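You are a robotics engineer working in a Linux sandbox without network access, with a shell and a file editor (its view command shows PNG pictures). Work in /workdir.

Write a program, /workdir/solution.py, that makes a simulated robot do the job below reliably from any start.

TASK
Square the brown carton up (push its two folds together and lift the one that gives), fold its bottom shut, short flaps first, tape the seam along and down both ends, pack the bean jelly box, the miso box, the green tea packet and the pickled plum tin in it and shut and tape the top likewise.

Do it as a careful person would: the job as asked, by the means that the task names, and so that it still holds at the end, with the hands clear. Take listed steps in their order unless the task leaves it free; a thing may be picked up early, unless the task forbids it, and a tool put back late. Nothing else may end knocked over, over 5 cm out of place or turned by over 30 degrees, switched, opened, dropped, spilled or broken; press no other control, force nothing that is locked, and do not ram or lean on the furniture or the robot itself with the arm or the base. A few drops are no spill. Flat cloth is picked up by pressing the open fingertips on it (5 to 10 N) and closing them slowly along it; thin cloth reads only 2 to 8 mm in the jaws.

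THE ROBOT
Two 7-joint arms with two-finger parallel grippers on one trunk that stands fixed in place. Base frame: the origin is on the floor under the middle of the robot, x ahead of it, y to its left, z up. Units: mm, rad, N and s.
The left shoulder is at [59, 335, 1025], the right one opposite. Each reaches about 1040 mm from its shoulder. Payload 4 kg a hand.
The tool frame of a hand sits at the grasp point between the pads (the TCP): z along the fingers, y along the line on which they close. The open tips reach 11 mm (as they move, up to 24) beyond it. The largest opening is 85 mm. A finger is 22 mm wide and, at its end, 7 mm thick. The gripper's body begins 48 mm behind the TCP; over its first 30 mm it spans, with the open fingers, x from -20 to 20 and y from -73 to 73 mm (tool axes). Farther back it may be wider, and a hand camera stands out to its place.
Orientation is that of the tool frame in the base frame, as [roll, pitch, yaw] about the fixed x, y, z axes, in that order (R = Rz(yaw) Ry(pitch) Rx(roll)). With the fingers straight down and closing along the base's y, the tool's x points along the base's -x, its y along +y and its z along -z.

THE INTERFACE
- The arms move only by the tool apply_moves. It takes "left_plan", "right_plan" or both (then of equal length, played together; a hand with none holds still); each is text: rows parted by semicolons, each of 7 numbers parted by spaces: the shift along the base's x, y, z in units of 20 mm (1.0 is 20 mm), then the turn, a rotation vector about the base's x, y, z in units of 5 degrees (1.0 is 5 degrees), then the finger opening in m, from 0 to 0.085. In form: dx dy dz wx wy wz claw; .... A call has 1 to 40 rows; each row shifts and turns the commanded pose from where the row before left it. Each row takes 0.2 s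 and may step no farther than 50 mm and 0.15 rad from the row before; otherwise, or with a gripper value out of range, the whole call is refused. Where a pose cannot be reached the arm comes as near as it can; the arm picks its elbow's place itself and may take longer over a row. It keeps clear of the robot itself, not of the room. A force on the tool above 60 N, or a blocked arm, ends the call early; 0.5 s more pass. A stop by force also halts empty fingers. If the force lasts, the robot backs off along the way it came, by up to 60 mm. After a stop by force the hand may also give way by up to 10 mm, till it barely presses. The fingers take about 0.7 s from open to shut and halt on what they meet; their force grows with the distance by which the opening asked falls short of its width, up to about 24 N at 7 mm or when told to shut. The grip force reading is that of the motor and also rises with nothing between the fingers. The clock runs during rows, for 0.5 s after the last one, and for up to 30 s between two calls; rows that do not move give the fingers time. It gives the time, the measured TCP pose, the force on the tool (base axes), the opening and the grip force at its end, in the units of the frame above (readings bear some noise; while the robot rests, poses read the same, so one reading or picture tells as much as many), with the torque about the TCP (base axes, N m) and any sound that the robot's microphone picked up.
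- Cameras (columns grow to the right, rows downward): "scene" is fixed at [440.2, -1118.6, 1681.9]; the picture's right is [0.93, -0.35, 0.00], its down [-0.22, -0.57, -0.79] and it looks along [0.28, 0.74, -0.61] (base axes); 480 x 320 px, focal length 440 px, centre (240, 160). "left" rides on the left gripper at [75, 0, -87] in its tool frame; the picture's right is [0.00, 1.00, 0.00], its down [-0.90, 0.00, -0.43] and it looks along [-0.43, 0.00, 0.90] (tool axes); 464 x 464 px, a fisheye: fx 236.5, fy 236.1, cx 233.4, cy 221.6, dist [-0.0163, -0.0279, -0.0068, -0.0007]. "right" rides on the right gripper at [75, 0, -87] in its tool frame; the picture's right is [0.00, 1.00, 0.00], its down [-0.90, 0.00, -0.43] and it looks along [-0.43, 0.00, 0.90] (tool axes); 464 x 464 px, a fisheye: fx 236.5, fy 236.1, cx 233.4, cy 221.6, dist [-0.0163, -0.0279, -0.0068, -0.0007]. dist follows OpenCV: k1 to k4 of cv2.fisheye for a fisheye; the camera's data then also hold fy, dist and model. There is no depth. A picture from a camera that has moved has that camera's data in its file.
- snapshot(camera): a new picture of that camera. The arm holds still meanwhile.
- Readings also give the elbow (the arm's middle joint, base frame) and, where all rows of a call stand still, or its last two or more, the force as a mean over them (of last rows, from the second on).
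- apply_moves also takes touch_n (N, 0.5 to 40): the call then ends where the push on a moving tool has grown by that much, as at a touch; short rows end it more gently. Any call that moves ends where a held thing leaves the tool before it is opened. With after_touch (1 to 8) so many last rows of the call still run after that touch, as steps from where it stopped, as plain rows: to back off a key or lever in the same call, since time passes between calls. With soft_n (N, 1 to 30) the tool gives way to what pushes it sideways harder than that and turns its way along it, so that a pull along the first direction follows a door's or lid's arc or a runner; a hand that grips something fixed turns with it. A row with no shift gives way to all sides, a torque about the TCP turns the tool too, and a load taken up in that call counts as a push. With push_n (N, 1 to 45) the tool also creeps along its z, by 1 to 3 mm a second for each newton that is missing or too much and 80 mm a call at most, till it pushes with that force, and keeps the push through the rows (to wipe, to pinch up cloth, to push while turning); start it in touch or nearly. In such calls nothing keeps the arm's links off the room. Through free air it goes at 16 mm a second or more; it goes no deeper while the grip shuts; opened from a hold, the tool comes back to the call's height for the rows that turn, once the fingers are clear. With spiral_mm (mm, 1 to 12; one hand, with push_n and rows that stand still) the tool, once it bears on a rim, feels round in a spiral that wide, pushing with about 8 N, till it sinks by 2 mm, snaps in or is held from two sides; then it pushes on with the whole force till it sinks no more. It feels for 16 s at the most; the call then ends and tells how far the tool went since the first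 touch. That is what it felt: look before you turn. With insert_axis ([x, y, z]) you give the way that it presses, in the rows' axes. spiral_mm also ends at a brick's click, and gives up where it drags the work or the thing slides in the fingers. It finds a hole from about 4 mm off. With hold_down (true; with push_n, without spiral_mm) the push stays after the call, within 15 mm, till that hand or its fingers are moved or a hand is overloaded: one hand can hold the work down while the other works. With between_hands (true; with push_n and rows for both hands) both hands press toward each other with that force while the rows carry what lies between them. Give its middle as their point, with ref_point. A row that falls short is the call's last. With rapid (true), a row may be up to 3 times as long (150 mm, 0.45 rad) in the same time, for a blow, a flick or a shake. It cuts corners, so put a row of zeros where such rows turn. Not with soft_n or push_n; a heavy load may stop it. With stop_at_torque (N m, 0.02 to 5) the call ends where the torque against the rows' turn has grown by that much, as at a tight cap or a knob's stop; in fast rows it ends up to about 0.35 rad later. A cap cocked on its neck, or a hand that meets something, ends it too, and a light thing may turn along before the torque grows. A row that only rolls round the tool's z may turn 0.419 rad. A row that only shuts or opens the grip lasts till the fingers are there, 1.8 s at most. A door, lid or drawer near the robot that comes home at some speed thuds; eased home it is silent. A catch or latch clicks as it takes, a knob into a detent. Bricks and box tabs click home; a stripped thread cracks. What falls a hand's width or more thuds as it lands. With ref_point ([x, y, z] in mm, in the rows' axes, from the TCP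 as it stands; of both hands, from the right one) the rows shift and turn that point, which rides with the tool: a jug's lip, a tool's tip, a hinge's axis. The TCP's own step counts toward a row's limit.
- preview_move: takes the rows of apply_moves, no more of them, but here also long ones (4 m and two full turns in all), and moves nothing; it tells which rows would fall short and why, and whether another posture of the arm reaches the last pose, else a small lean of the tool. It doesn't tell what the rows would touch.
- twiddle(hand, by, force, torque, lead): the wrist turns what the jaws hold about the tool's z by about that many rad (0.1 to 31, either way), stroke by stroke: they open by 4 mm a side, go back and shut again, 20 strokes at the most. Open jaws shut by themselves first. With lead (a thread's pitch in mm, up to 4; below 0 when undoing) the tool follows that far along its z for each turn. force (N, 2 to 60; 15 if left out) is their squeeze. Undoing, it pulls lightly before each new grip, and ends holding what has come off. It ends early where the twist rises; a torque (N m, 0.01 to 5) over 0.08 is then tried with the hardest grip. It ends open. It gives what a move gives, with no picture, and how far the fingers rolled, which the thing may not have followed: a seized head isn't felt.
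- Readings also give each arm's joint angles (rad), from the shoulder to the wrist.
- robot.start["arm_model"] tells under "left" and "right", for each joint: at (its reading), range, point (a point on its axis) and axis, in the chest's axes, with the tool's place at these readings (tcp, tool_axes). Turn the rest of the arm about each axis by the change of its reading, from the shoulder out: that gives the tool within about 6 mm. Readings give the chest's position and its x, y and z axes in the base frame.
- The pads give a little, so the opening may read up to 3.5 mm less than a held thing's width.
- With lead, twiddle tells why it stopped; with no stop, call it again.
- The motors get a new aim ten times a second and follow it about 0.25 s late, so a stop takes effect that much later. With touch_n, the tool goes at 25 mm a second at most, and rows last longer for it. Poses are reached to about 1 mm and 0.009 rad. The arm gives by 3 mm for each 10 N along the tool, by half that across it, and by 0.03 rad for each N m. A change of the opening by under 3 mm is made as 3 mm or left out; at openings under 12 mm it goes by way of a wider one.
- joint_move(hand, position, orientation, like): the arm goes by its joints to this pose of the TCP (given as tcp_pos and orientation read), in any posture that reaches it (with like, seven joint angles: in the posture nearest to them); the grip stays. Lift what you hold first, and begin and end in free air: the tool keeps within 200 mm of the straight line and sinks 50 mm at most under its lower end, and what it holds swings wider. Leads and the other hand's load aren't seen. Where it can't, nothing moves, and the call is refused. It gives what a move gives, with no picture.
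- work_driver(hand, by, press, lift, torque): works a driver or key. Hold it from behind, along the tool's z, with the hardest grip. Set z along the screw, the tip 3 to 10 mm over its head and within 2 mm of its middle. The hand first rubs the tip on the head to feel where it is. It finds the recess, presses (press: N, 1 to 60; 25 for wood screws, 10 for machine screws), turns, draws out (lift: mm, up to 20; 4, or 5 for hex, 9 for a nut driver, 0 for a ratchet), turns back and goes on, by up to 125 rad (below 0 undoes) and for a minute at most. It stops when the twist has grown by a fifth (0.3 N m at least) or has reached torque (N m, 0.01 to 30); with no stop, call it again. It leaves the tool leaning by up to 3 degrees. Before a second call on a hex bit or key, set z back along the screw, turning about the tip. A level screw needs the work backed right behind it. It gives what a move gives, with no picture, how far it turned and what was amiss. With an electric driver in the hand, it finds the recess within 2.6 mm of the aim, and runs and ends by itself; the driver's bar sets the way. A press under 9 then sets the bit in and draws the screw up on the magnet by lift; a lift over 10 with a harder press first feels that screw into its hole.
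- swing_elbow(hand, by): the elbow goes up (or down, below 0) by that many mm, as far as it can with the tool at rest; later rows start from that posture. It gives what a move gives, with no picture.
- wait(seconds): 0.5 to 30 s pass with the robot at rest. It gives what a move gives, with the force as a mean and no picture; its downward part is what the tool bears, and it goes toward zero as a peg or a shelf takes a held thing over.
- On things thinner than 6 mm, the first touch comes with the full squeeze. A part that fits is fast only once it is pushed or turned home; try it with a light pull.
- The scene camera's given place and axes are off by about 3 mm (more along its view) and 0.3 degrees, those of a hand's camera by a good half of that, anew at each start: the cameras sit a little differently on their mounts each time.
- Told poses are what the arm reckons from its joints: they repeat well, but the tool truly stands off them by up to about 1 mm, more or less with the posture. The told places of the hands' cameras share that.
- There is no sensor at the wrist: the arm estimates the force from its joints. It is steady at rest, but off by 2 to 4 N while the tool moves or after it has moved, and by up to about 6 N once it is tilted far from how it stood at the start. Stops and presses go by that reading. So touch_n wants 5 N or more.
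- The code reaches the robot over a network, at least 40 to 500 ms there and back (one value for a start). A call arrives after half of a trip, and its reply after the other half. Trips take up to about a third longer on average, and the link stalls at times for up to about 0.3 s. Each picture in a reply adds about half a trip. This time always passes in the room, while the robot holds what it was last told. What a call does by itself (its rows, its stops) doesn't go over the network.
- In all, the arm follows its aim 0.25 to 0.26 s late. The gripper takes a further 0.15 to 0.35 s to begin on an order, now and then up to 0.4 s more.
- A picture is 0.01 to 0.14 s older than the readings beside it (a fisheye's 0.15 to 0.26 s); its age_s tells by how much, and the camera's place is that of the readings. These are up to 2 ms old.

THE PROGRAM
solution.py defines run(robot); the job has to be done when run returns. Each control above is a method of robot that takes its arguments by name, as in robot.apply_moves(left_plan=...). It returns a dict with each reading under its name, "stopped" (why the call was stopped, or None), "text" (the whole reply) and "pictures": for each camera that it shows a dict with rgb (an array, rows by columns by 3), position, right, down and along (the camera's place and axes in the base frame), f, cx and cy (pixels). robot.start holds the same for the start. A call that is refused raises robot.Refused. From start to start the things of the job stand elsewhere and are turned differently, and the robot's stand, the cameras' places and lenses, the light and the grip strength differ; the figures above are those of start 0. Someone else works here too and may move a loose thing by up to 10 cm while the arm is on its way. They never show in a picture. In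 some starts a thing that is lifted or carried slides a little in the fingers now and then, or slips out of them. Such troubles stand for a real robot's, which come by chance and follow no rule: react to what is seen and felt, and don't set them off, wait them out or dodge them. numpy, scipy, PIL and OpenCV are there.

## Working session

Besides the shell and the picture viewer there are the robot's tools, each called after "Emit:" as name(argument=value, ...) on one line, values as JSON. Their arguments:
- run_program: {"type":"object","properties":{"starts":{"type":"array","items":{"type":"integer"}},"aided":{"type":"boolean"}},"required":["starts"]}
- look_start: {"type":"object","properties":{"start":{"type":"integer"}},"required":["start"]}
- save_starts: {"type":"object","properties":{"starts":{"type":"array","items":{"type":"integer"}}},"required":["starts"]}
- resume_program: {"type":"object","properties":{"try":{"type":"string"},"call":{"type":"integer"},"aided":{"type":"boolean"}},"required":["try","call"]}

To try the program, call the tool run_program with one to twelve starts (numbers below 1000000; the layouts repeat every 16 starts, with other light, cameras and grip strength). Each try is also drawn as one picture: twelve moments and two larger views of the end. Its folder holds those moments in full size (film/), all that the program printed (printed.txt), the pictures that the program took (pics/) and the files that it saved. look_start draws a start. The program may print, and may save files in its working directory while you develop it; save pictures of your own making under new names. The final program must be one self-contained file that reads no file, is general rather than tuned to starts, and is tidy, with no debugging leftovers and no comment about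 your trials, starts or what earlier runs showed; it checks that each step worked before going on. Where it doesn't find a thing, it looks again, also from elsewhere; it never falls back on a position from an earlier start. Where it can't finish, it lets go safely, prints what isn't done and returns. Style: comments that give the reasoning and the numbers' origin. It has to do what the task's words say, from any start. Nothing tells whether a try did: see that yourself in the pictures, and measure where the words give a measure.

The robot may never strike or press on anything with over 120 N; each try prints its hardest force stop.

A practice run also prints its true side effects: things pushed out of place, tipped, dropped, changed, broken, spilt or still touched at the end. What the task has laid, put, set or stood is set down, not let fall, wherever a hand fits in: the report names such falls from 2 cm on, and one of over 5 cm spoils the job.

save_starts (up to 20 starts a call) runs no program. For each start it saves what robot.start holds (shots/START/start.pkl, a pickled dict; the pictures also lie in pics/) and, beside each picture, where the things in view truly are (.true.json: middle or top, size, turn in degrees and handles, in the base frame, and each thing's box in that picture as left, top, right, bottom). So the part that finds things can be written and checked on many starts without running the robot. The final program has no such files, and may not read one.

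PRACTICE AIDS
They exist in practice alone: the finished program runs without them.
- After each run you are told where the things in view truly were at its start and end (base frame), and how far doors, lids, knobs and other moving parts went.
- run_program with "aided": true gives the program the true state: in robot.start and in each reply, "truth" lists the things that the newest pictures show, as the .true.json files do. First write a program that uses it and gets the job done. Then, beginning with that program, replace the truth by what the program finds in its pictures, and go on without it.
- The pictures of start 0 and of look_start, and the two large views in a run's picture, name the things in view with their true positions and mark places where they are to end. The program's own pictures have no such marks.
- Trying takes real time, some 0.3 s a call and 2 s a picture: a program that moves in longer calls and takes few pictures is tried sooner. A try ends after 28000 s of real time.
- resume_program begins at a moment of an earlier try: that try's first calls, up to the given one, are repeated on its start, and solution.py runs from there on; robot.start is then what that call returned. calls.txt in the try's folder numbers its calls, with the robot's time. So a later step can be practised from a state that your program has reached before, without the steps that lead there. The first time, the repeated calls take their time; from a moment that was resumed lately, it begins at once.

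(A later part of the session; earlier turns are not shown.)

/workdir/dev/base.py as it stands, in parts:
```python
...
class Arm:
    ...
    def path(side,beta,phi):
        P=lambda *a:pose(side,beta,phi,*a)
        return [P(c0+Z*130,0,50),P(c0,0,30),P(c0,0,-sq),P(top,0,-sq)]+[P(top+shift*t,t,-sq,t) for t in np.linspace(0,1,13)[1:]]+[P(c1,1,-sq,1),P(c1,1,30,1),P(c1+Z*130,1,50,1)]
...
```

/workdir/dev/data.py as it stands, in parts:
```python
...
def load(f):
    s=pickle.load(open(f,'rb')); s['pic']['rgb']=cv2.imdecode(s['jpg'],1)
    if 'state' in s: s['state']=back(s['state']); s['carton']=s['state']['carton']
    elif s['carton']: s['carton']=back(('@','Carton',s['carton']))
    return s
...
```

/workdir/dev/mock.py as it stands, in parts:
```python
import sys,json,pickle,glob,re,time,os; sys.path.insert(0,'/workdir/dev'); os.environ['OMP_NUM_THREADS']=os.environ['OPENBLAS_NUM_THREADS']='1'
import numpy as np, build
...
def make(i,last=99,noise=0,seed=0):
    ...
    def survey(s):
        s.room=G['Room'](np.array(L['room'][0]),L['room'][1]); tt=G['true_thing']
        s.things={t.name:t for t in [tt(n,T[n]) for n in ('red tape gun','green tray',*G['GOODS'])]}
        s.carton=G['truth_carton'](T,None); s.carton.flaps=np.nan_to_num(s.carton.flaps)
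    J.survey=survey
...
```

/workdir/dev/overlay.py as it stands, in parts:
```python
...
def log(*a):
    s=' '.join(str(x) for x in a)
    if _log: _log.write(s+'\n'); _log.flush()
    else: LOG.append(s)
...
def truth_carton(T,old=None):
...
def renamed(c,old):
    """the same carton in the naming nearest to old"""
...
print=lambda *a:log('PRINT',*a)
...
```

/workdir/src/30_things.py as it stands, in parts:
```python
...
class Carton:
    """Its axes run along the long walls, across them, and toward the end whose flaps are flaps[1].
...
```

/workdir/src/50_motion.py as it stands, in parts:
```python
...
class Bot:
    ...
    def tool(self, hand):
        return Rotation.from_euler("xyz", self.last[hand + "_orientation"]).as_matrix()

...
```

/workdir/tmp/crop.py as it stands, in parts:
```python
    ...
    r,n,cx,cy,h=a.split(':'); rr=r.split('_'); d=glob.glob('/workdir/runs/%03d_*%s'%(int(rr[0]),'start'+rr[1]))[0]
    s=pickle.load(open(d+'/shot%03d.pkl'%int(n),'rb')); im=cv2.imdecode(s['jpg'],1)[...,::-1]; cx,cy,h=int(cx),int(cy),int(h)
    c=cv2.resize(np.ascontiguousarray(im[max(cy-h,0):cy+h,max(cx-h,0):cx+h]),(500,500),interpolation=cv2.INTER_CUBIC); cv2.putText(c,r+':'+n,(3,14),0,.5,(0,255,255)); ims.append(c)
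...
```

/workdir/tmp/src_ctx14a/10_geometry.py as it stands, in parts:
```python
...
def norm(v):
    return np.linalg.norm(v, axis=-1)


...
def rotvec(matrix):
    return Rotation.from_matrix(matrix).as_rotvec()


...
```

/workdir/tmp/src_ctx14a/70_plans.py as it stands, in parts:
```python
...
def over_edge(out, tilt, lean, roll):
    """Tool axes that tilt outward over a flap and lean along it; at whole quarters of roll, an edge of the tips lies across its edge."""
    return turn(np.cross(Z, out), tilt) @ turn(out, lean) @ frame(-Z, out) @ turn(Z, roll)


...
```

```bash
cd /workdir; ls runs/072_start502/film; sed -n 44,50p runs/072_start502/calls.txt | cut -c1-200; for s in 507 509; do echo "#### $s"; awk -v a=5 -v b=6 '/^==/{k=$2} k>=a&&k<=b' runs/072_start$s/log.txt | sed -E 's/[0-9.>-]*>[0-9.>-]*//g' | cut -c1-200 | grep -v "^PRINT" | head -75; done
```

```text
00_0s.png
01_31s.png
02_49s.png
03_87s.png
04_106s.png
05_126s.png
06_154s.png
07_172s.png
08_210s.png
09_252s.png
10_326s.png
11_358s.png
44 179.8 s apply_moves
45 181.2 s apply_moves
46 187.6 s apply_moves
47 190.2 s apply_moves
48 193.9 s apply_moves
49 209.5 s wait
50 212.5 s apply_moves
#### 507
== 5 fold the bottom's short flaps and a long one  call 53  t=192
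 plan fold a short flap =1.00  4s ['l az-116 ln10']
   60   213 edge      L e[ 1 -1  9] F[-3  0 11] g0  
   61   219 fold      L e[1 0 1] F[-2  1  4] g0  
   see_flaps carton call 65 moved 4mm 0deg err [1 0 0] 0deg skew 88.7/91.5 0.45/109/39.0
 plan fold a short flap =1.00 1.00 1s ['l az164 ln21']
   see_carton carton call 69 moved 5mm 3deg err [4 4 0] 3deg skew 94.6/91.5 0.54/121/34.9
   71   249 edge      L e[0 0 8] F[-5 -1 15] g0  C[-6 -3 10] fl[10, 67, 4] 
   72   256 fold      L e[0 1 1] F[-2 -1  5] g0  C[ 15   6 -10] fl[67] 
   see_flaps carton call 76 moved 5mm 5deg err [1 0 0] 1deg skew 88.7/88.9 0.54/121/34.9
 plan fold a long flap =0.89   62s ['l az57 ln7', 'r az-131 ln47']
   86   321 over      L e[0 0 0] F[-3  0  0] g85  C[-3 -1  0] 
   87   326 catch+spa L e[-1 -1  1] F[-2 -1  5] g85  C[7 0 0] 
   91   337 fold      R e[0 0 1] F[ 1  0 -2] g0  C[-14  89   0] 
   92   339 press     R e[0 0 0] F[ 0 -1  1] g0  
   93   342 withdraw  L e[0 0 1] F[-3  0  1] g85  
== 6 fold its last flap  call 93  t=342
 plan fold a long flap =1.00 1.00 1s ['l az95 ln41']
   !!see_carton carton call 99 moved 0mm 0deg err [-25 -51   0] 18deg skew 88.7/92.5 flaps [[0, 0, 0, 0], [90, 94, 0, 94]]/[[-1, 0, 0, 0], [1, 68, 1, 80]] 0.46/67/11.6
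  102   362 fold      L e[ 0 -1  1] F[-2  0  2] g0  fl[78, 67] 
  103   363 press     L e[-1  0  0] F[-3 -1  2] g0  C[-4 -5  0] 
  104   367 turn      L e[ 3 -1 15] F[ 3 -3 25] g0  C[-7 26 12] 
  105   370 spread+ho L e[ 9  3 25] F[ 7  0 40] g63  C[-16 -46  20] 
      unconvincing carton call 108 0.36/24/11.9 err [  6   0 -14] 9deg skew 94.0/91.8 flaps [[0, 0, 0, 0], [90, 90, 90, 90]]/[[2, 0, -4, 0], [0, 68, 3, 76]]
   !!see_carton carton call 108 moved 0mm 0deg err [ 16 -45 -14] 14deg skew 88.7/91.8 flaps [[0, 0, 0, 0], [90, 90, 90, 90]]/[[2, 0, -4, 0], [0, 68, 3, 76]] 0.36/24/11.9
#### 509
== 5 fold the bottom's short flaps and a long one  call 67  t=210
 plan fold a short flap =1.00  2s ['l az-118 ln22']
   74   226 edge      L e[ 1  0 10] F[ 2 -1 12] g0  
   75   232 fold      L e[0 0 1] F[1 1 4] g0  
   see_flaps carton call 79 moved 3mm 1deg err [-2 -2  0] 0deg skew 88.8/91.3 0.47/123/50.7
 plan fold a short flap =1.00 1.00 1s ['l az146 ln16']
   87   262 edge      L e[ 1 -2  8] F[ 0  1 15] g0  C[-2  0  7] fl[8, 68] 
   88   268 fold      L e[-1  0  1] F[2 1 4] g0  C[ 7  3 -7] fl[67] 
   see_flaps carton call 92 moved 6mm 1deg err [-3 -1  0] 0deg skew 88.8/89.0 0.56/152/67.2
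 plan fold a long flap =0.96  18s ['l az58 ln11', 'r az-134 ln43']
  100   307 over      L e[0 1 0] F[2 1 2] g85  
  101   311 catch+spa L e[0 0 1] F[ 0 -1  5] g85  
  105   322 fold      R e[ 3 -2 17] F[ -4 -11  17] g0  C[-13  32   0] fl[36, 5, 7] 
  106   323 press     R e[ 3 -3 20] F[ -8 -13  22] g0  C[-1  7 -1] 
  107   326 withdraw  L e[-1  0  0] F[-1 -1  3] g85  C[-7 12  1] 
== 6 fold its last flap  call 107  t=326
 plan fold a long flap =1.00 1.00 1s ['l az92 ln39']
   !!see_carton carton call 112 moved 0mm 0deg err [-25 -50   0] 12deg skew 88.8/91.9 flaps [[0, 0, 0, 0], [90, 94, 0, 94]]/[[-2, 0, 1, 0], [16, 74, 0, 86]] 0.50/74/13.2
  115   342 fold      L e[0 1 0] F[ 1  2 -1] g0  fl[16, 86, 73] 
  116   343 press     L e[0 0 0] F[1 2 0] g0  
  117   347 turn      L e[0 1 0] F[1 0 1] g0  C[ -1 -55   0] 
  118   351 spread+ho L e[-1  0  2] F[0 0 6] g62  C[  4 -29   0] 
   !!see_carton carton call 121 moved 0mm 0deg err [ 12 -30   0] 40deg skew 88.8/92.2 flaps [[0, 0, 0, 0], [90, 90, 90, 90]]/[[0, 0, 1, 0], [16, 73, 1, 99]] 0.51/71/22.7
```

```bash
cd /workdir; sed -n 161,329p src/70_plans.py
```

```text
def over_edge(out, tilt, lean, roll):
    """Tool axes that tilt outward over a flap and lean along it; at whole quarters of roll, an edge of the tips lies across its edge."""
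    return turn(np.cross(Z, out), tilt) @ turn(out, lean) @ frame(-Z, out) @ turn(Z, roll)


def plan_drag(plan, walls, carton, goal, around):
    """A hand pinches the upright flap of its wall and draws the standing carton to goal.

    Open at both ends, the carton settles some degrees askew and would wedge the short flaps. Two
    hands on opposite flaps set it square on the way, as the table's friction will then keep it.
    """
    yaw = wrap(bearing(goal.axes[:, 0]) - bearing(carton.axes[:, 0]))
    choices = {h: (plan.some(-55, 55), plan.some(-0.6, 0.6) * carton.wall(i)[2], plan.any(0, 180)) for h, i in walls.items()}
    plan.cost = {h: np.abs(lean) / 250 + np.abs(shift) / 400 for h, (lean, shift, _) in choices.items()}

    def add(stage, t, back=0, rise=0, press=0):
        state = carton.turned(turn(Z, yaw * t), carton.centre + (goal.centre - carton.centre) * t)
        state, poses = state.but(skew=carton.skew + (goal.skew - carton.skew) * t), {}
        for hand, (lean, shift, roll) in choices.items():
            out = state.wall(walls[hand])[1]
            # The pads' middle is 4 mm below the flap's edge.
            tool, point = over_edge(out, 0, lean, roll), state.on_flap(walls[hand], FLAP - 4, np.cross(Z, out) * col(shift))[0]
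            poses[hand] = Pose(point - out * CARD / 2 + Z * rise, tool, 26, Z * press).back(6 + back)
        plan.add(stage, around(state), **poses)

    add("start", 0, 30, 40)
    add("near", 0)
    for t in np.linspace(0, 1, 7):
        add("drag", t, press=3)
    add("set", 1)
    add("leave", 1, 30, 50)
    plan.result = goal


def on_edge(carton, wall, angle, shift, tilt, tool):
    """The end of shut fingers, which tilt outward, leads an upper flap over by its edge.

    A fresh crease (0.27 N m short, 0.62 N m long) is far stiffer than the carton (1 N) is heavy,
    so a push on the flap's face would shove the carton away. Bearing down on the edge keeps
    the force steep enough for the table's friction (0.45) to hold; too much of it, once a
    short flap slants, would tip the carton outward.
    """
    carton = carton.folded(wall, angle)
    out, tip = carton.wall(wall)[1], carton.flap(wall)[1]
    point, into = carton.on_flap(wall, FLAP - 1, shift)
    pose = touch(point, tool, 0, -Z * col(cosd(tilt)) - out * col(sind(tilt)))
    # Once the flap lies flatter than the fingers' end, their outer corner bears on its face.
    sunk = dot(pose.place - touch(point, tool, 0, into).place, into) * (angle + tilt > 90)
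    bearing_down = np.interp(angle, (10, 25, 50, 76), (9, 6.5, 3, 0) if wall % 2 else (9, 9, 4, 0))
    return (pose - into * col(sunk)).pressing(into * min(angle / 6, 2) - tip * bearing_down)


def plan_crease(plan, hand, carton, wall, deepest, around):
    """A hand folds a short flap into the carton and lets it go; it springs back to 0.58 of that angle.

    The fingers never leave their place on the edge: sliding, they would drag the carton along.
    """
    out, begin = carton.wall(wall)[1], max(carton.flaps[1, wall] - 4, 0)
    tilt, lean, roll = plan.some(-2, 28), plan.some(-50, 50), plan.any(0, 90, 180, 270)
    shift, later = plan.some(-45, 45), (plan.some(-30, 20), plan.some(-30, 30))
    plan.cost = {hand: np.abs(tilt - 12) / 200 + np.abs(lean) / 400 + np.abs(shift) / 300 + (roll % 180 == 0) / 10 + norm(vec(*later)) / 300}

    def push(angle):
        late = np.interp(angle, (50, 95), (0, 1))
        tool = over_edge(out, tilt + later[0] * late, lean + later[1] * late, roll)
        return on_edge(carton, wall, angle, np.cross(Z, out) * col(shift), tilt + later[0] * late, tool)

    plan.add("start", around(carton), **{hand: push(begin).pressing(0 * Z).back(15) + Z * 18})
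    plan.add("near", around(carton), **{hand: push(begin).pressing(0 * Z) + Z * 10})
    for angle in (*np.arange(begin, deepest - 3, 12.5), deepest):
        plan.add("fold" if angle > begin else "edge", around(carton.folded(wall, angle)), **{hand: push(angle)})
    plan.result = carton.folded(wall, 0.58 * deepest)
    free = push(80).pressing(0 * Z)
    for pose in (push(min(deepest, 98)).pressing(0 * Z), free, free + Z * 45):
        plan.add("leave", around(carton.folded(wall, deepest)), **{hand: pose})
    plan.add("leave", around(plan.result), **{hand: free.back(20) + Z * 70})


def plan_span(plan, hand, carton, wall, around, waiting):
    """Open fingers press both short flaps down, beside the seam; left half open, these would jam the long flaps.

    The fingers span 100 mm, the flaps' tips as they stand nearly as much. So the tilted hand first
    takes the wall's flap down to 80 degrees, where its tip is nearest to the other's, and then catches that.
    The other hand is in the pose waiting meanwhile.
    """
    other, out, own = (wall + 2) % 4, carton.wall(wall)[1], carton.axes[:, 1] * SIDE[hand]
    aside, lean, roll = plan.some(20, 46), plan.some(-12, 20), plan.any(0, 180)
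    plan.cost[hand] = np.abs(lean - 6) / 300 + np.abs(aside - 36) / 200

    def add(stage, state, rises=(0, 0), shift=0, press=0):
        one, two = (state.on_flap(i, FLAP, own * col(aside))[0] + Z * rise for i, rise in zip((wall, other), rises))
        tilt = np.degrees(np.arctan2((two - one)[0, 2], (one - two)[0] @ out))
        tool = over_edge(out, tilt, lean * (np.cross(out, Z) @ own), roll)
        pose = touch((one + two) / 2 + out * shift, tool, 85, -Z * cosd(tilt) - out * sind(tilt))
        plan.add(stage, around(state), **{hand: pose.pressing(-Z * press), OTHER[hand]: waiting})

    tipped = carton.folded(wall, max(80, carton.flaps[1, wall]))
    add("start", carton, (44, 60), 7)
    add("over", carton, (6, 28), 7)
    add("catch", tipped, (0, 10))
    add("catch", tipped.folded(other, tipped.flaps[1, wall]), press=2)
    add("span", carton.folded([wall, other], SPANNED), press=4)


SPANNED = 94.0  # the angle to which the short flaps are pressed
HOLD = 15.0     # aimed this far below the top, a hand presses with about 20 N; the four flaps push back with 14


def plan_long_flap(plan, hand, carton, around, short=None, later=None):
    """A hand folds the long flap on its side and presses it down.

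    For the first long flap the other hand spans the short ones, beginning with the wall short, and then withdraws.
    The left hand will then spread its fingers aslant over the seam to hold both flaps, near the
    end where the tape arrives last: so it turns their line level and 35 degrees or more off the seam.
    later is the other arm's balls by then, if it has no part in this plan.
    """
    wall, other = 1 + SIDE[hand], OTHER[hand]
    along, across, _ = carton.axes.T
    out = across * SIDE[hand]
    tilt, lean, roll = plan.some(16, 30), plan.some(-58, 58), plan.any(0, 90, 180, 270)
    tool, more = over_edge(out, tilt, lean, roll), plan.some(0, 35)
    shift = along * col(plan.some(-42, -10) if hand == "left" else plan.some(22 if short else -25, 70))
    radius = plan.some(38, 56)
    plan.cost = {hand: (roll % 180 == 0) / 20 + more / 500 + (56 - radius) / 200 - tilt / 100 * bool(short)}

    def push(angle):
        if angle <= 50:
            return on_edge(carton, wall, angle, shift, tilt, tool)
        # From here on the fingers slide down the face, away from the seam; the other hand keeps the carton in place.
        late = (angle - 50) / 40
        point, into = carton.folded(wall, angle).on_flap(wall, FLAP + (radius - FLAP) * late, shift)
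        return touch(point, turn(np.cross(Z, out), more * late) @ tool, 0, into).pressing(into * 3)

    begin = push(max(carton.flaps[1, wall] - 4, 0)).pressing(0 * Z)
    if short:
        plan_span(plan, other, carton, short, around, begin + Z * 35 + out * 45)
        carton, spanning = carton.folded([1, 3], SPANNED), plan.ways[other][-1].pressing(0 * Z)
    else:
        plan.add("start", around(carton), **{hand: begin + Z * 35 + out * 20})
    plan.add("near", around(carton), **{hand: begin + Z * 8})
    for angle in (0, 12, 25, 38, 50, 63, 76, 90):
        plan.result = carton.folded(wall, angle)
        if angle > carton.flaps[1, wall] - 8:
            plan.add("fold", around(plan.result), **{hand: push(angle)})
    plan.add("press", around(plan.result), **{hand: push(90).pressing(-Z * HOLD)})
    if short:
        plan.add("withdraw", around(plan.result), **{other: spanning.back(110)})
        plan.add("withdraw", around(plan.result), **{other: spanning.back(110) + heading(bearing(-out) + plan.some(-90, 90)) * 70})
    shut = around(carton.folded([0, 2], 90))
    if hand == "right":
        plan.other[len(plan.stages)] = later
        plan.add("wait", shut, right=push(90))
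        plan.add("leave", shut, right=push(90) + Z * 20)
        plan.add("leave", shut, right=push(90).back(110) + Z * 70)
        return
    finger, point = plan.any(-1, 1), plan.result.on_flap(wall, radius, shift)[0]
    least = np.degrees(np.arcsin((WIDE / 2 - radius + 18) / (62 + TIP_THICK)))
    level_tool = aim(bearing(out) + least + (66 - least) * plan.some(0, 1), plan.some(28, 70), 90 - 90 * finger)
    plan.cost["left"] = plan.cost["left"] + norm(rotvec(level_tool @ flip(push(90).tool))) / 10
    turning = between((point, push(90).tool), (point, level_tool), 1, 1)[1]
    for t in np.linspace(0, 1, 7):
        plan.add("turn", around(plan.result), left=touch(point, turning(t)[1], 0, -Z).pressing(-Z * 9))
    # The finger that is farther from the seam stays where it is, the other one goes over.
    plan.other[len(plan.stages)] = later
    for gap in (0, 15, 30, 45, 62):
        plan.add("spread", shut, left=touch(point, level_tool, gap, -Z, -finger))
    plan.add("hold", shut, left=touch(point, level_tool, 62, -Z, -finger).pressing(-Z * HOLD))
```

```bash
cd /workdir; for s in 496 499 500 504 505 506 511; do echo "#### $s"; awk '/^==/{k=$2} (k==5||k==6||k==15||k==16)' runs/072_start$s/log.txt | grep -E "plan fold a long|catch|fold  .* [RL] e| press|FAIL|AGAIN|!!" | awk '/plan fold a long/{on=1} /plan fold a short/{on=0} {print}' | sed -E 's/[0-9.>-]*>[0-9.>-]*//g' | grep -vE "fold +L e.*F\[.*g0 *$" | cut -c1-150 | awk '/plan fold a long/{c=4} c>0||/FAIL|AGAIN|!!/{print; c--}'; done
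```

```text
#### 496
 plan fold a long flap =0.96 0.96 7s ['r az-134 ln10', 'l az101 ln61']
  104   294 catch+spa R e[0 0 1] F[ 0 -2  4] g85  
  108   304 fold      L e[-1 -2  4] F[ 0 -1  5] g0  fl[85] 
  109   305 press     L e[-1 -2 10] F[-1  1 12] g0  
 plan fold a long flap =1.00 1.00 2s ['r az-118 ln27']
  119   327 fold      R e[1 1 3] F[1 2 7] g0  C[ 0 -3  0] fl[87, 4] 
  120   328 press     R e[ 2  1 12] F[-1  0 19] g0  
  322   798 fold      R e[1 0 1] F[-1  1  6] g0  
 plan fold a long flap =0.96 0.96 2s ['r az-131 ln12', 'l az114 ln57']
  345   860 catch+spa R e[1 0 1] F[-3  1  6] g86  
  349   869 fold      L e[-1 -2  4] F[-1 -1  5] g0  fl[84] 
  350   870 press     L e[-1 -2  9] F[-4  2 12] g0  
 plan fold a long flap =1.00 1.00 1s ['r az-133 ln19']
  361   892 fold      R e[1 2 3] F[0 1 4] g0  fl[87] 
  362   893 press     R e[ 1  2 12] F[-4 -2 19] g0  
#### 499
 plan fold a long flap =0.84  29s ['r az-110 ln7', 'l az125 ln59']
  109   324 catch+spa R e[1 0 1] F[ 1 -1  4] g85  C[-7 -1  0] 
  113   334 fold      L e[-2 -1  8] F[ 0 -1  5] g0  fl[79] 
  114   335 press     L e[-2 -1 10] F[0 0 5] g0  
 plan fold a long flap =1.00 1.00 1s ['r az-142 ln20']
  124   356 fold      R e[1 1 3] F[0 2 5] g0  fl[87] 
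  125   357 press     R e[ 1  0 12] F[-3  4 28] g0  
  314   789 fold      R e[1 0 1] F[ 0 -1  4] g0  
 plan fold a long flap =0.84  4s ['r az70 ln6', 'l az132 ln53']
  339   857 catch+spa R e[ 2 -1  3] F[ 2 -2  7] g85  
  343   867 fold      L e[-1 -2  9] F[0 1 2] g0  fl[78] 
  344   868 press     L e[-1 -3  9] F[-2  0  3] g0  
 plan fold a long flap =1.00 1.00 1s ['r az-104 ln28']
  355   892 fold      R e[1 1 2] F[2 2 6] g0  fl[88] 
  356   893 press     R e[ 1  1 11] F[ 0  3 27] g0  
#### 500
 plan fold a long flap =0.97 0.97 4s ['r az-120 ln11', 'l az99 ln62']
  101   276 catch+spa R e[0 0 2] F[0 0 4] g85  
   !!see_carton carton call 103 moved 10mm 1deg err [-8  0  0] 1deg skew 98.1/92.5 0.56/79/34.7
  105   287 fold      L e[-1 -2  3] F[ 0 -3  5] g0  fl[86] 
 plan fold a long flap =1.00 1.00 1s ['r az-108 ln32']
  117   312 fold      R e[1 1 3] F[3 3 5] g0  fl[88, 5] 
  118   313 press     R e[ 1  1 13] F[-1  1 19] g0  
  357   873           R e[0 0 0] F[ 1  2 -1] g0  hardest press of base trunk or arm so far: 54 N
 plan fold a long flap =0.95  2s ['l az63 ln12', 'r az-132 ln30']
  385   946           L e[ 0 -1  1] F[ 0 -1  1] g85  hardest press of base trunk or arm so far: 54 N
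  391   956 over      L e[0 0 0] F[-1 -1  2] g85  hardest press of base trunk or arm so far: 54 N
  392   961 catch+spa L e[ 1 -1  4] F[ 1 -2  4] g86  hardest press of base trunk or arm so far: 54 N
 plan fold a long flap =1.00 1.00 1s ['l az85 ln49']
  400   977           L e[0 0 1] F[0 0 0] g0  hardest press of base trunk or arm so far: 54 N
  404   982           R e[ 2 -2  9] F[-4 -3 11] g0  hardest press of base trunk or arm so far: 54 N
  405   983 near      L e[-1  0  0] F[0 0 0] g0  hardest press of base trunk or arm so far: 54 N
#### 504
 plan fold a long flap =0.96 0.96 2s ['r az-103 ln11', 'l az117 ln61']
  108   334 catch+spa R e[0 0 1] F[ 2 -2  4] g85  
   !!see_carton carton call 110 moved 7mm 3deg err [ 6 -4  0] 3deg skew 88.1/92.2 0.57/60/13.6
  112   344 fold      L e[-1 -2  6] F[ 1 -2  5] g0  C[-1 -3  0] fl[83, 3] 
 plan fold a long flap =1.00 1.00 1s ['r az-128 ln29']
 plan fold a long flap =1.00 1.00 1s ['r az-134 ln28']
 plan fold a long flap =1.00 1.00 0s ['r az-144 ln39']
 plan fold a long flap =1.00 1.00 0s ['r az-103 ln27']
 plan fold a long flap =1.00 1.00 1s ['r az-83 ln17']
 plan fold a long flap =1.00 1.00 2s ['r az-106 ln23']
  139   388 fold      R e[1 2 2] F[2 3 6] g0  
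  140   390 press     R e[ 1  2 13] F[-2  4 29] g0  
  335   821 fold      R e[-1  0  1] F[ 1 -1  3] g0  
 plan fold a long flap =0.92  6s ['r az-101 ln9', 'l az114 ln38']
 plan fold a long flap =0.94  4s ['r az-100 ln11', 'l az114 ln62']
  378   939 catch+spa R e[0 0 1] F[ 1 -1  4] g86  
  382   948 fold      L e[ 0 -2  6] F[ 1 -2  5] g0  fl[83] 
  383   949 press     L e[ 0 -2  9] F[ 1 -1  8] g0  
 plan fold a long flap =1.00 1.00 1s ['r az-94 ln25']
  393   968 fold      R e[0 1 2] F[2 2 6] g0  fl[88] 
  394   969 press     R e[ 0  1 11] F[ 0  2 27] g0  
#### 505
   !!see_flaps carton call 83 moved 2mm 0deg err [-2  3  0] 1deg skew 90.3/91.9 flaps [[0, 0, 0, 0], [0, 70, 0, 52]]/[[0, 0, 1, 0], [0, 68, 0, 70]] 0.
 plan fold a long flap =0.97 0.97 2s ['r az-139 ln11', 'l az80 ln65']
   !!see_carton carton call 93 moved 5mm 1deg err [ 0 -1  0] 1deg skew 90.6/91.9 flaps [[0, 0, 0, 0], [0, 70, 0, 52]]/[[0, 0, 1, 0], [0, 68, 0, 70]] 0
   95   304 catch+spa R e[0 0 1] F[-1  2  5] g85  C[14 -7  0] 
   99   315 fold      L e[ 0 -1  5] F[-2 -2  6] g0  C[ 0 -4  0] fl[84, 3] 
 plan fold a long flap =1.00 1.00 2s ['r az-143 ln27']
  110   341 fold      R e[1 0 4] F[2 1 5] g0  fl[88] 
  111   342 press     R e[ 1  1 13] F[-3  1 19] g0  
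  298   819 fold      R e[0 0 0] F[2 0 3] g0  
 plan fold a long flap =0.98 0.98 1s ['r az-138 ln12', 'l az96 ln55']
  322   887 catch+spa R e[0 0 2] F[-1 -1  6] g86  
  326   898 fold      L e[-2 -3  5] F[-3 -3  6] g0  fl[82] 
  327   899 press     L e[-2 -3  9] F[-4  0 12] g0  
 plan fold a long flap =1.00 1.00 1s ['r az-154 ln19']
  337   921 fold      R e[1 1 3] F[3 0 6] g0  fl[86] 
  338   922 press     R e[ 1  2 11] F[-3 -3 20] g0  
#### 506
 plan fold a long flap =0.93   38s ['l az61 ln12', 'r az-155 ln56']
   82   279 catch+spa L e[0 0 0] F[0 1 3] g85  
   86   289 fold      R e[1 3 7] F[0 2 6] g0  C[0 3 0] fl[82] 
   87   290 press     R e[ 1  3 11] F[ 0  2 10] g0  
 plan fold a long flap =1.00 1.00 1s ['l az97 ln33']
   97   309 fold      L e[-1 -2  3] F[-1 -1  6] g0  fl[86, 4] 
   98   310 press     L e[-1 -2 11] F[-4  0 19] g0  
  322   796 fold      L e[0 1 0] F[0 0 0] g0  fl[8, 58] 
 plan fold a long flap =0.97 0.97 2s ['l az-118 ln11', 'r az-102 ln60']
  345   852 catch+spa L e[0 0 2] F[1 0 3] g86  
  349   861 fold      R e[0 2 5] F[2 1 7] g0  C[1 5 0] fl[83] 
  350   862 press     R e[ 0  2 11] F[ 0 -2 15] g0  
 plan fold a long flap =1.00 1.00 1s ['l az92 ln41']
  360   882 fold      L e[-1 -2  3] F[-1  1  5] g0  fl[85] 
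  361   883 press     L e[-1 -2 10] F[-5  2 17] g0  
#### 511
 plan fold a long flap =0.93  8s ['r az-137 ln10', 'l az98 ln50']
  126   338 catch+spa R e[0 0 1] F[3 0 7] g85  
  130   347 fold      L e[-1 -2  3] F[-4 -2  6] g0  C[ 0 -4  0] fl[85] 
  131   348 press     L e[-1 -2 10] F[-6  2 14] g0  
 plan fold a long flap =1.00 1.00 1s ['r az-126 ln28']
  141   368 fold      R e[1 2 4] F[ 3 -1  7] g0  C[-1 -1 -3] fl[88, 4] 
  142   369 press     R e[ 2  3 13] F[ 1 -3 23] g0  
  344   844 fold      R e[0 0 1] F[ 0 -3  6] g0  
 plan fold a long flap =0.98 0.98 2s ['r az-135 ln12', 'l az98 ln48']
  368   910 catch+spa R e[1 0 1] F[ 2 -2  6] g86  
  372   920 fold      L e[-2 -2  4] F[-2 -3  6] g0  fl[84] 
  373   921 press     L e[-2 -2  9] F[-5  1 12] g0  
 plan fold a long flap =1.00 1.00 1s ['r az-165 ln25']
  384   942 fold      R e[1 2 4] F[ 2 -2  8] g0  fl[85] 
  385   943 press     R e[ 1  2 11] F[ 0 -2 18] g0  
```

```bash
cd /workdir; cat > tmp/lf.py <<'EOF'
import sys,glob,pickle,re; sys.path.insert(0,'/workdir/dev')
from mock import *
G,r=make(0,99); globals().update({k:G[k] for k in ('Z','turn','frame','Arm','truth_carton','renamed','Carton','bearing','over_edge','norm','rotvec')})
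for d in sorted(glob.glob('/workdir/runs/%s_start*'%sys.argv[1])):
    L=open(d+'/log.txt').read().split('\n')
    for i,l in enumerate(L):
        if 'catch+spa' in l:
            n=int(l.split()[0]); holder='left' if l.split()[3]=='L' else 'right'; h=G['OTHER'][holder]
            try: s=pickle.load(open(d+'/shot%03d.pkl'%(n+2),'rb')); s0=pickle.load(open(d+'/shot%03d.pkl'%(n+1),'rb'))
            except Exception as e: continue
            c=s['state']['carton'][2]; c=Carton(c['centre'],c['axes'],c['skew'],c['flaps']); t=truth_carton({**s0['truth'],**s['truth']})
            told=s['state']['_told'][h][2]; tool=told['tool']; out=c.axes[:,1]*G['SIDE'][h]
            best=min(((norm(rotvec(over_edge(out,a,b,ro)@tool.T)),a,b,ro) for ro in (0,90,180,270) for a in range(10,36,2) for b in range(-60,61,3)))
            f=next(x for x in L[i:] if re.match(r' +\d+ +\d+ fold ',x)); sh=(told['place']-c.centre)@c.axes
            tr=renamed(t,c) if t else None
            print(d[-3:],n,h,'tilt %d lean %d roll %d'%best[1:],'place',sh.round(), 'true-belief',((tr.centre-c.centre)@c.axes).round(1) if t else '', tr.flaps[1].round() if t else '',re.sub(' +',' ',f)[14:90])
EOF
python3 tmp/lf.py 072; python3 tmp/lf.py 065
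```

```text
496 104 left tilt 28 lean -45 roll 90 place [-37. 133. 179.] true-belief [-0.   0.6 -0.2] [ 0. 96. -0. 96.] L e[-1 -2 4] F[ 0 -1 5] g0 fl[85] 
496 345 left tilt 28 lean -51 roll 0 place [-54. 136. 181.] true-belief [ 0.2  1.2 -1.4] [ 0. 93. -0. 94.] L e[-1 -2 4] F[-1 -1 5] g0 fl[84] 
499 109 left tilt 30 lean -45 roll 90 place [-41. 135. 179.] true-belief [-6.9 -0.2 -0.2] [ 0. 97.  0. 95.] L e[-2 -1 8] F[ 0 -1 5] g0 fl[79] 
499 339 left tilt 28 lean -45 roll 90 place [-37. 134. 180.] true-belief [-1.7  0.1 -1.3] [ 0. 94.  0. 86.] L e[-1 -2 9] F[0 1 2] g0 fl[78] 
500 101 left tilt 28 lean -36 roll 90 place [-42. 134. 181.] true-belief [-0.8 -2.4 -0.1] [-0. 96.  0. 96.] L e[-1 -2 3] F[ 0 -3 5] g0 fl[86] 
500 392 right tilt 30 lean 6 roll 180 place [  66. -132.  182.] true-belief [-2.   2.5 -1.4] [ 0. 93.  0. 86.] R e[2 2 5] F[2 4 5] g0 C[-2 10 0] fl[83, 88] hardest press of base trunk or 
504 108 left tilt 28 lean -33 roll 90 place [-29. 135. 181.] true-belief [ 1.2  3.9 -0.2] [ 0. 96.  0. 96.] L e[-1 -2 6] F[ 1 -2 5] g0 C[-1 -3 0] fl[83, 3] 
504 378 left tilt 28 lean -33 roll 270 place [-46. 134. 181.] true-belief [ 0.7  3.2 -1.3] [ 1. 93.  0. 94.] L e[ 0 -2 6] F[ 1 -2 5] g0 fl[83] 
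505 95 left tilt 30 lean -36 roll 90 place [-49. 137. 181.] true-belief [12.8 -1.9 -0.1] [ 0. 90.  0. 97.]  e[ 0 -1 5] F[-2 -2 6] g0 C[ 0 -4 0] fl[84, 3] 
505 322 left tilt 30 lean -42 roll 90 place [-35. 137. 180.] true-belief [ 0.   2.4 -1.3] [-1. 93.  0. 94.] L e[-2 -3 5] F[-3 -3 6] g0 fl[82] 
506 82 right tilt 30 lean 30 roll 90 place [  15. -135.  181.] true-belief [-0.5  1.7 -0.1] [ 1. 96.  0. 96.]  e[1 3 7] F[0 2 6] g0 C[0 3 0] fl[82] 
506 345 right tilt 28 lean -15 roll 90 place [  65. -135.  182.] true-belief [-0.3  2.1 -1.3] [-0. 94.  1. 94.] R e[0 2 5] F[2 1 7] g0 C[1 5 0] fl[83] 
507 87 right tilt 30 lean 6 roll 180 place [  62. -134.  182.] true-belief [ 7.7  1.6 -0.2] [ 0. 95. -0. 97.]  e[0 0 1] F[ 1 0 -2] g0 C[-14 89 0] 
509 101 right tilt 28 lean 9 roll 180 place [  65. -136.  182.] true-belief [-0.9  2.4 -0.1] [-0. 96.  0. 96.] R e[ 3 -2 17] F[ -4 -11 17] g0 C[-13 32 0] fl[36, 5, 7] 
511 126 left tilt 30 lean -39 roll 90 place [-48. 135. 180.] true-belief [-1.3  1.2 -0.2] [ 0. 96.  0. 96.] L e[-1 -2 3] F[-4 -2 6] g0 C[ 0 -4 0] fl[85] 
511 368 left tilt 24 lean -39 roll 90 place [-38. 133. 182.] true-belief [ 0.1  0.7 -1.4] [-0. 93.  1. 95.] L e[-2 -2 4] F[-2 -3 6] g0 fl[84] 
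401 105 left tilt 30 lean -42 roll 90 place [-41. 132. 180.] true-belief [-6.5 -1.  -0.1] [ 0. 98. -0. 96.] L e[-1 -3 5] F[-1 -4 7] g0 
401 330 left tilt 30 lean -30 roll 270 place [-45. 134. 181.] true-belief [ 2.1  0.3 -1.3] [-0. 89.  1. 95.] L e[-1 -2 4] F[-1 -3 6] g0 
402 146 left tilt 28 lean -39 roll 90 place [-35. 135. 181.] true-belief [13.8 -3.5 -0.1] [ 0. 90.  0. 97.] L e[-1 -2 4] F[-2 -1 5] g0 
402 395 left tilt 22 lean -45 roll 90 place [-51. 129. 180.] true-belief [ 4.  -1.  -1.4] [ 0. 89.  0. 94.]  L e[-1 -2 4] F[-1 2 6] g0 
405 115 left tilt 26 lean -42 roll 90 place [-33. 132. 181.] true-belief [-1.3  0.4 -0.1] [ 0. 96.  0. 96.] L e[-1 -2 4] F[0 0 6] g0 
405 342 left tilt 22 lean -51 roll 90 place [-50. 133. 179.] true-belief [-0.   0.5 -1.3] [-0. 93.  0. 94.]  L e[-1 -2 5] F[-1 0 7] g0 
406 125 left tilt 24 lean -33 roll 90 place [-47. 129. 182.] true-belief [-2.9 -3.3 -0.2] [ 0. 96.  0. 95.] L e[-1 -2 5] F[1 1 8] g0 
406 354 left tilt 26 lean -33 roll 90 place [-41. 130. 182.] true-belief [-0.9 -3.  -1.4] [ 0. 92.  0. 93.]  L e[-1 -3 5] F[1 0 5] g0 
407 168 left tilt 26 lean -33 roll 90 place [-37. 133. 182.] true-belief [-6.7 -2.6 -0.1] [ 1. 96.  0. 95.] L e[-1 -2 4] F[-3 -3 8] g0 
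407 394 left tilt 30 lean -27 roll 270 place [-42. 133. 181.] true-belief [-0.3 -0.2 -1.4] [ 1. 92.  0. 94.]  L e[-1 -3 4] F[-3 -3 7] g0 
408 140 left tilt 30 lean -39 roll 90 place [-42. 134. 180.] true-belief [-1.6  3.4 -0.2] [ 0. 96. -0. 96.] L e[-2 -2 7] F[-2 -4 6] g0 
410 92 right tilt 30 lean -15 roll 270 place [  57. -136.  182.] true-belief [ 2.8  2.1 -0.1] [-1. 95. -1. 96.]  e[1 2 7] F[3 2 6] g0 
415 105 left tilt 28 lean -30 roll 90 place [-37. 135. 182.] true-belief [ 0.   2.  -0.1] [-0. 96. -0. 95.] L e[-1 -2 5] F[-3 0 8] g0 
```

```bash
cd /workdir; cat dev/mk.sh; cat dev/build.py; sed -n 200,260p dev/overlay.py; awk '/^==/{k=$2} k>=7&&k<=15' runs/072_start500/log.txt | sed -E 's/[0-9.>-]*>[0-9.>-]*//g' | cut -c1-170 | grep -B12 -m1 "hardest press"; grep -E "^==|FAILED" runs/072_start500/log.txt | cut -c1-170
```

```text
#!/bin/bash
# usage: mk.sh  (body on stdin)
cd /workdir; cat dev/base.py > solution.py; cat >> solution.py; python3 -m py_compile solution.py
import sys,glob,base64,argparse,pickle,py_compile
def source(): return ''.join(open(f).read() for f in sorted(glob.glob('/workdir/src/*.py')))
def dev(last=99,truth=True,resume='',film=(),verbose=True,mock=False,extra=''):
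    return source()+'\nLAST=%d; TRUTH=%r; RESUME=%r; FILM=%r; VERBOSE=%r; MOCK=%r; LOG=[]\n'%(last,truth,resume,tuple(film),verbose,mock)+open('/workdir/dev/overlay.py').read()+extra
if __name__=='__main__':
    a=argparse.ArgumentParser(); a.add_argument('--final',action='store_true'); a.add_argument('--last',type=int,default=99); a.add_argument('--see',action='store_true'); a.add_argument('--resume',nargs=2); a.add_argument('--film',default=''); a.add_argument('--extra'); a=a.parse_args()
    r=''
    if a.resume:
        rr=a.resume[0].split('_'); d=glob.glob('/workdir/runs/%03d_*%s'%(int(rr[0]),'start'+rr[1] if rr[1:] else ''))[0]; raw=open(d+'/state%02d.pkl'%int(a.resume[1]),'rb').read(); r=base64.b64encode(raw).decode(); print(d.split('/')[-1],'call',pickle.loads(raw)[1]['_n'])
    open('/workdir/solution.py','w').write(source() if a.final else dev(a.last,not a.see,r,a.film.split(','),extra=open(a.extra).read() if a.extra else ''))
    py_compile.compile('/workdir/solution.py',doraise=True)
            x=object.__new__(globals()[o[1]]); x.__dict__.update(back(o[2])); return x
        if isinstance(o,dict): return {k:back(v) for k,v in o.items()}
        return o
    s=back(s); b=job.bot; b.told,b.carrying,b.n=s.pop('_told'),s.pop('_carry'),s.pop('_n'); job.__dict__.update(s); job.hold_gun(s.get('grip'))
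_init,_steps,_run=Job.__init__,Job.steps,run
def init(job,robot):
    first=0
    if RESUME: first,s,start=pickle.loads(base64.b64decode(RESUME)); robot.start.update(start)
    _init(job,robot); b=job.bot; b.n=0; b.job=job; b.T={}; b.Tn=-1; b.fit=''; b.first=first; JOB[:]=[job]; job.stepname=''
    if RESUME: restore(job,s)
def save(job,k,name=None):
    if not MOCK: pickle.dump((k,state(job),{x:job.bot.robot.start[x] for x in('arm_model','chest position','chest axes')}),open('state%02d.pkl'%(name or k),'wb'))
AFTER={}
def steps(job):
    def wrapped(k,name,step):
        def f():
            b=job.bot; again=job.stepname==name and getattr(b,'k',-1)==k; b.k=k
            if not again: save(job,k)
            log('== %d %s  call %d  t=%.0f%s'%(k,name,b.n,b.last['clock'],' AGAIN'*again)); job.stepname=name
            try: step()
            except Exception as e:
                log('FAILED',k,name,'call',b.n,repr(e)[:200],'' if isinstance(e,Trouble) else traceback.format_exc()[-700:]); b.fails=getattr(b,'fails',0)+1; save(job,k,50+b.fails)
                if MOCK: raise RuntimeError
                raise
            if k==1: log('   spot',job.spot,job.seam)
            if k in AFTER and not MOCK: AFTER[k](job)
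        return name,f
    return [wrapped(k,*s) for k,s in enumerate(_steps(job))][job.bot.first:LAST+1]
Job.__init__,Job.steps=init,steps
print=lambda *a:log('PRINT',*a)
def run(robot):
    try: _run(robot)
    except Exception:
        if not MOCK: log('CRASH',traceback.format_exc()[-500:])
        return
    job=JOB[0]; b=job.bot; save(job,min(LAST,98)+1); log('== END call %d t=%.0f'%(b.n,b.last['clock']),{w:b.heard.count(w) for w in('rip','snap')})

_route=find_route
def find_route(arm,start,goal,*a):
    r=_route(arm,start,goal,*a)
    if r is None: log('   no route',np.round(start,2).tolist(),np.round(goal,2).tolist())
    return r
  153   400           R e[-1  0  5] F[0 1 3] g22  
  154   401           R e[ 1 -1  5] F[ 1 -1  3] g22  
  155   403           R e[0 0 4] F[0 0 2] g22  rip
  156   405           R e[ 0 -1  4] F[ 2 -1  2] g22  rip
  157   406           R e[ 0 -1  4] F[ 1 -1  4] g22  
  158   408           R e[-1  0  4] F[ 1 -2  4] g22  rip
  159   410           R e[0 0 5] F[0 0 2] g22  rip
  160   413 make way  L e[ 0 -1  1] F[ 0 -1  1] g0  
  161   415 brace     L e[ 0  0 11] F[-3  2 19] g0  
  162   416           R e[1 0 4] F[ 0 -2  2] g22  
  163   418           R e[1 0 4] F[ 1 -2  2] g22  rip
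  164   420           R e[0 0 4] F[ 1 -2  4] g22  rip
  165   422           R e[ 1 -3  5] F[ 0 -2  2] g22  the right forearm leant on something up to 50 N | rip | hardest press of base trunk or arm so far: 49 N
== 0 find the things  call 0  t=0
== 1 choose where to work  call 4  t=6
== 2 square the carton  call 4  t=6
== 3 stand the carton bottom up  call 28  t=94
== 4 put it in place  call 40  t=130
== 5 fold the bottom's short flaps and a long one  call 68  t=185
== 6 fold its last flap  call 108  t=294
== 7 tape the bottom  call 122  t=319
FAILED 7 tape the bottom call 167 Stopped('a move was stopped: out of reach') 
== 7 tape the bottom  call 167  t=425 AGAIN
== 8 put the tape gun back  call 233  t=558
== 9 turn the carton over  call 247  t=585
== 10 put it in place  call 277  t=656
== 11 pack the bean jelly box  call 277  t=656
== 12 pack the miso box  call 296  t=717
== 13 pack the green tea packet  call 316  t=774
== 14 pack the pickled plum tin  call 336  t=822
== 15 fold the top's short flaps and a long one  call 355  t=867
== 16 fold its last flap  call 398  t=974
== 17 tape the top  call 412  t=1001
FAILED 17 tape the top call 467 Trouble('the tape did not stick all along the seam') 
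== 17 tape the top  call 467  t=1103 AGAIN
FAILED 17 tape the top call 532 Trouble('the tape did not stick all along the seam') 
== 17 tape the top  call 532  t=1224 AGAIN
FAILED 17 tape the top call 599 Trouble('the tape did not stick all along the seam') 
== 17 tape the top  call 599  t=1353 AGAIN
FAILED 17 tape the top call 664 Trouble('the tape did not stick all along the seam') 
== END call 677 t=1507 {'rip': 104, 'snap': 11}
```

```bash
cd /workdir; for s in 496 499 504 505 506 511; do echo "#### $s"; grep -E "FAILED|leant|hardest|SLIP|REFUSED|END|!!" runs/072_start$s/log.txt | cut -c1-200 | head -12; done; echo; awk '/^==/{k=$2} k==7' runs/072_start500/log.txt | sed -E 's/[0-9.>-]*>[0-9.>-]*//g; s/hardest press.*//' | cut -c1-220 | sed -n '1,16p;30,48p'
```

```text
#### 496
   REFUSED joint_move it found no way there; nothing moved right [-0.91, 1.22, -1.26, 1.54, -0.24, 1.21, 2.27] [-0.89, 1.19, -0.86, 1.83, -1.16, 1.19, 2.04]
   !!see_thing bean jelly box call 233 moved 3mm 0deg err [ -3 -10   0] 0deg tilt 0 0.75/38/4.5
== END call 441 t=1046 {'rip': 36, 'snap': 2}
#### 499
FAILED 17 tape the top call 413 Trouble('the tape did not stick all along the seam') 
FAILED 17 tape the top call 479 Trouble('the tape did not stick all along the seam') 
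FAILED 17 tape the top call 545 Trouble('the blade did not cut the tape') 
   SLIPPED at call 565 apply_moves stopped in row 10 (right hand): the held thing left the tool; the commanded pose is now the measured one {'left': (array([ 365.6, -498.9,  868.7]), 0.0), 'right': (a
FAILED 17 tape the top call 565 Slipped('it slipped out of the fingers') 
== END call 567 t=1264 {'rip': 74, 'snap': 7}
#### 504
   !!see_carton carton call 53 moved 3mm 0deg err [ 0 -3 -1] 1deg skew 95.3/91.1 0.75/38/3.3
   !!see_carton carton call 110 moved 7mm 3deg err [ 6 -4  0] 3deg skew 88.1/92.2 0.57/60/13.6
   !!see_carton carton call 221 moved 5mm 4deg err [3 1 0] 5deg skew 90.4/92.3 0.51/58/7.4
== END call 468 t=1100 {'rip': 36, 'snap': 2}
#### 505
   !!see_flaps carton call 83 moved 2mm 0deg err [-2  3  0] 1deg skew 90.3/91.9 flaps [[0, 0, 0, 0], [0, 70, 0, 52]]/[[0, 0, 1, 0], [0, 68, 0, 70]] 0.69/199/78.0
   !!see_carton carton call 93 moved 5mm 1deg err [ 0 -1  0] 1deg skew 90.6/91.9 flaps [[0, 0, 0, 0], [0, 70, 0, 52]]/[[0, 0, 1, 0], [0, 68, 0, 70]] 0.56/129/38.7
   REFUSED joint_move it found no way there; nothing moved right [-0.81, 0.59, -0.52, 1.76, 2.27, -1.13, -1.96] [-0.66, 0.95, -0.34, 1.76, 1.72, -1.49, -1.84]
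== END call 416 t=1090 {'rip': 36, 'snap': 2}
#### 506
   !!see_carton carton call 205 moved 6mm 1deg err [0 6 3] 2deg skew 87.6/92.1 0.52/43/7.8
   !!see_carton carton call 211 moved 3mm 1deg err [2 8 4] 2deg skew 86.9/92.1 0.64/43/7.4
== END call 443 t=1039 {'rip': 36, 'snap': 2}
#### 511
   !!see_thing green tea packet call 297 moved 62mm 3deg err [-36  13   0] 1deg tilt 0 0.98/39/22.5
== END call 465 t=1097 {'rip': 36, 'snap': 2}

== 7 tape the bottom  call 122  t=319
 plan take the tape gun =1.00 1.00 1s ['r az173 ln30']
  127   334 hover     R e[0 0 0] F[-1 -2 -1] g50  
  129   339 on        R e[1 0 1] F[-1 -2  1] g50  
  131   345 up        R e[ 0  0 -1] F[-1 -3 -5] g22  
   grip call 132 place [-49.8 -18.   -1.3] slant 50 stayed False centre err [-1.  1. -0.]
 plan tape the seam =0.88  9s ['r az-149 ln62', 'l az99 ln48']
   grip call 143 place [-52.2 -18.    1. ] slant 50 stayed True centre err [-0.  0. -4.]
  144   386 start     L e[ 1 -1 12] F[-1  0 18] g65  
  145   388           R e[ 3 -3  2] F[ 5 -1 -5] g22  rip
  146   389           R e[ 3 -4  2] F[ 5 -1 -5] g22  
  147   390           R e[ 3 -3  1] F[ 4 -1 -6] g22  rip
  148   392           R e[ 3 -3  1] F[ 4 -1 -6] g22  
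  149   393           R e[ 3 -3  1] F[ 4  0 -7] g23  
  150   394           R e[ 3 -4  2] F[ 5 -1 -6] g23  rip
  151   398 over      R e[0 0 1] F[ 0  0 -4] g22  
  165   422           R e[ 1 -3  5] F[ 0 -2  2] g22  the right forearm leant on something up to 50 N | rip | 
  166   424           R e[ 16 -10  10] F[ 0 -2  3] g22  right hand out of reach approached as far as the arm can: row 3 (row 3: the arm would meet the robot's body; short by 6.0 mm and 0
  167   425           R e[-2  2 -4] F[-1 -2 -6] g22  the right forearm leant on something up to 29 N | 
FAILED 7 tape the bottom call 167 Stopped('a move was stopped: out of reach') 
PRINT As I went to tape the bottom: a move was stopped: out of reach.
== 7 tape the bottom  call 167  t=425 AGAIN
   grip call 168 place [-52.1 -18.    1.4] slant 51 stayed True centre err [-0.  1. -4.]
 plan put the tape gun back =1.00 1.00 0s ['r az172 ln39']
   grip call 176 place [-50.7 -18.   -2.2] slant 50 stayed True centre err [-2. -0. -0.]
  177   454           R e[1 1 0] F[-1 -2 -4] g22  
  178   457           R e[-1  1  0] F[ 0 -2 -5] g22  
  179   458           R e[0 0 0] F[ 0 -3 -1] g50  
  180   462           R e[ 0  0 -1] F[ 0 -3 -1] g50  
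 plan take the tape gun =1.00 1.00 1s ['r az172 ln30']
  186   471 hover     R e[0 0 0] F[ 0 -3 -1] g50  
  188   475 on        R e[1 0 0] F[ 0 -3  0] g50  
  189   476           R e[0 0 0] F[-2 -2  1] g22  
  190   480 up        R e[0 0 0] F[-1 -2 -4] g22  
   grip call 191 place [-51.4 -18.   -2.6] slant 48 stayed False centre err [-2.  0. -0.]
```

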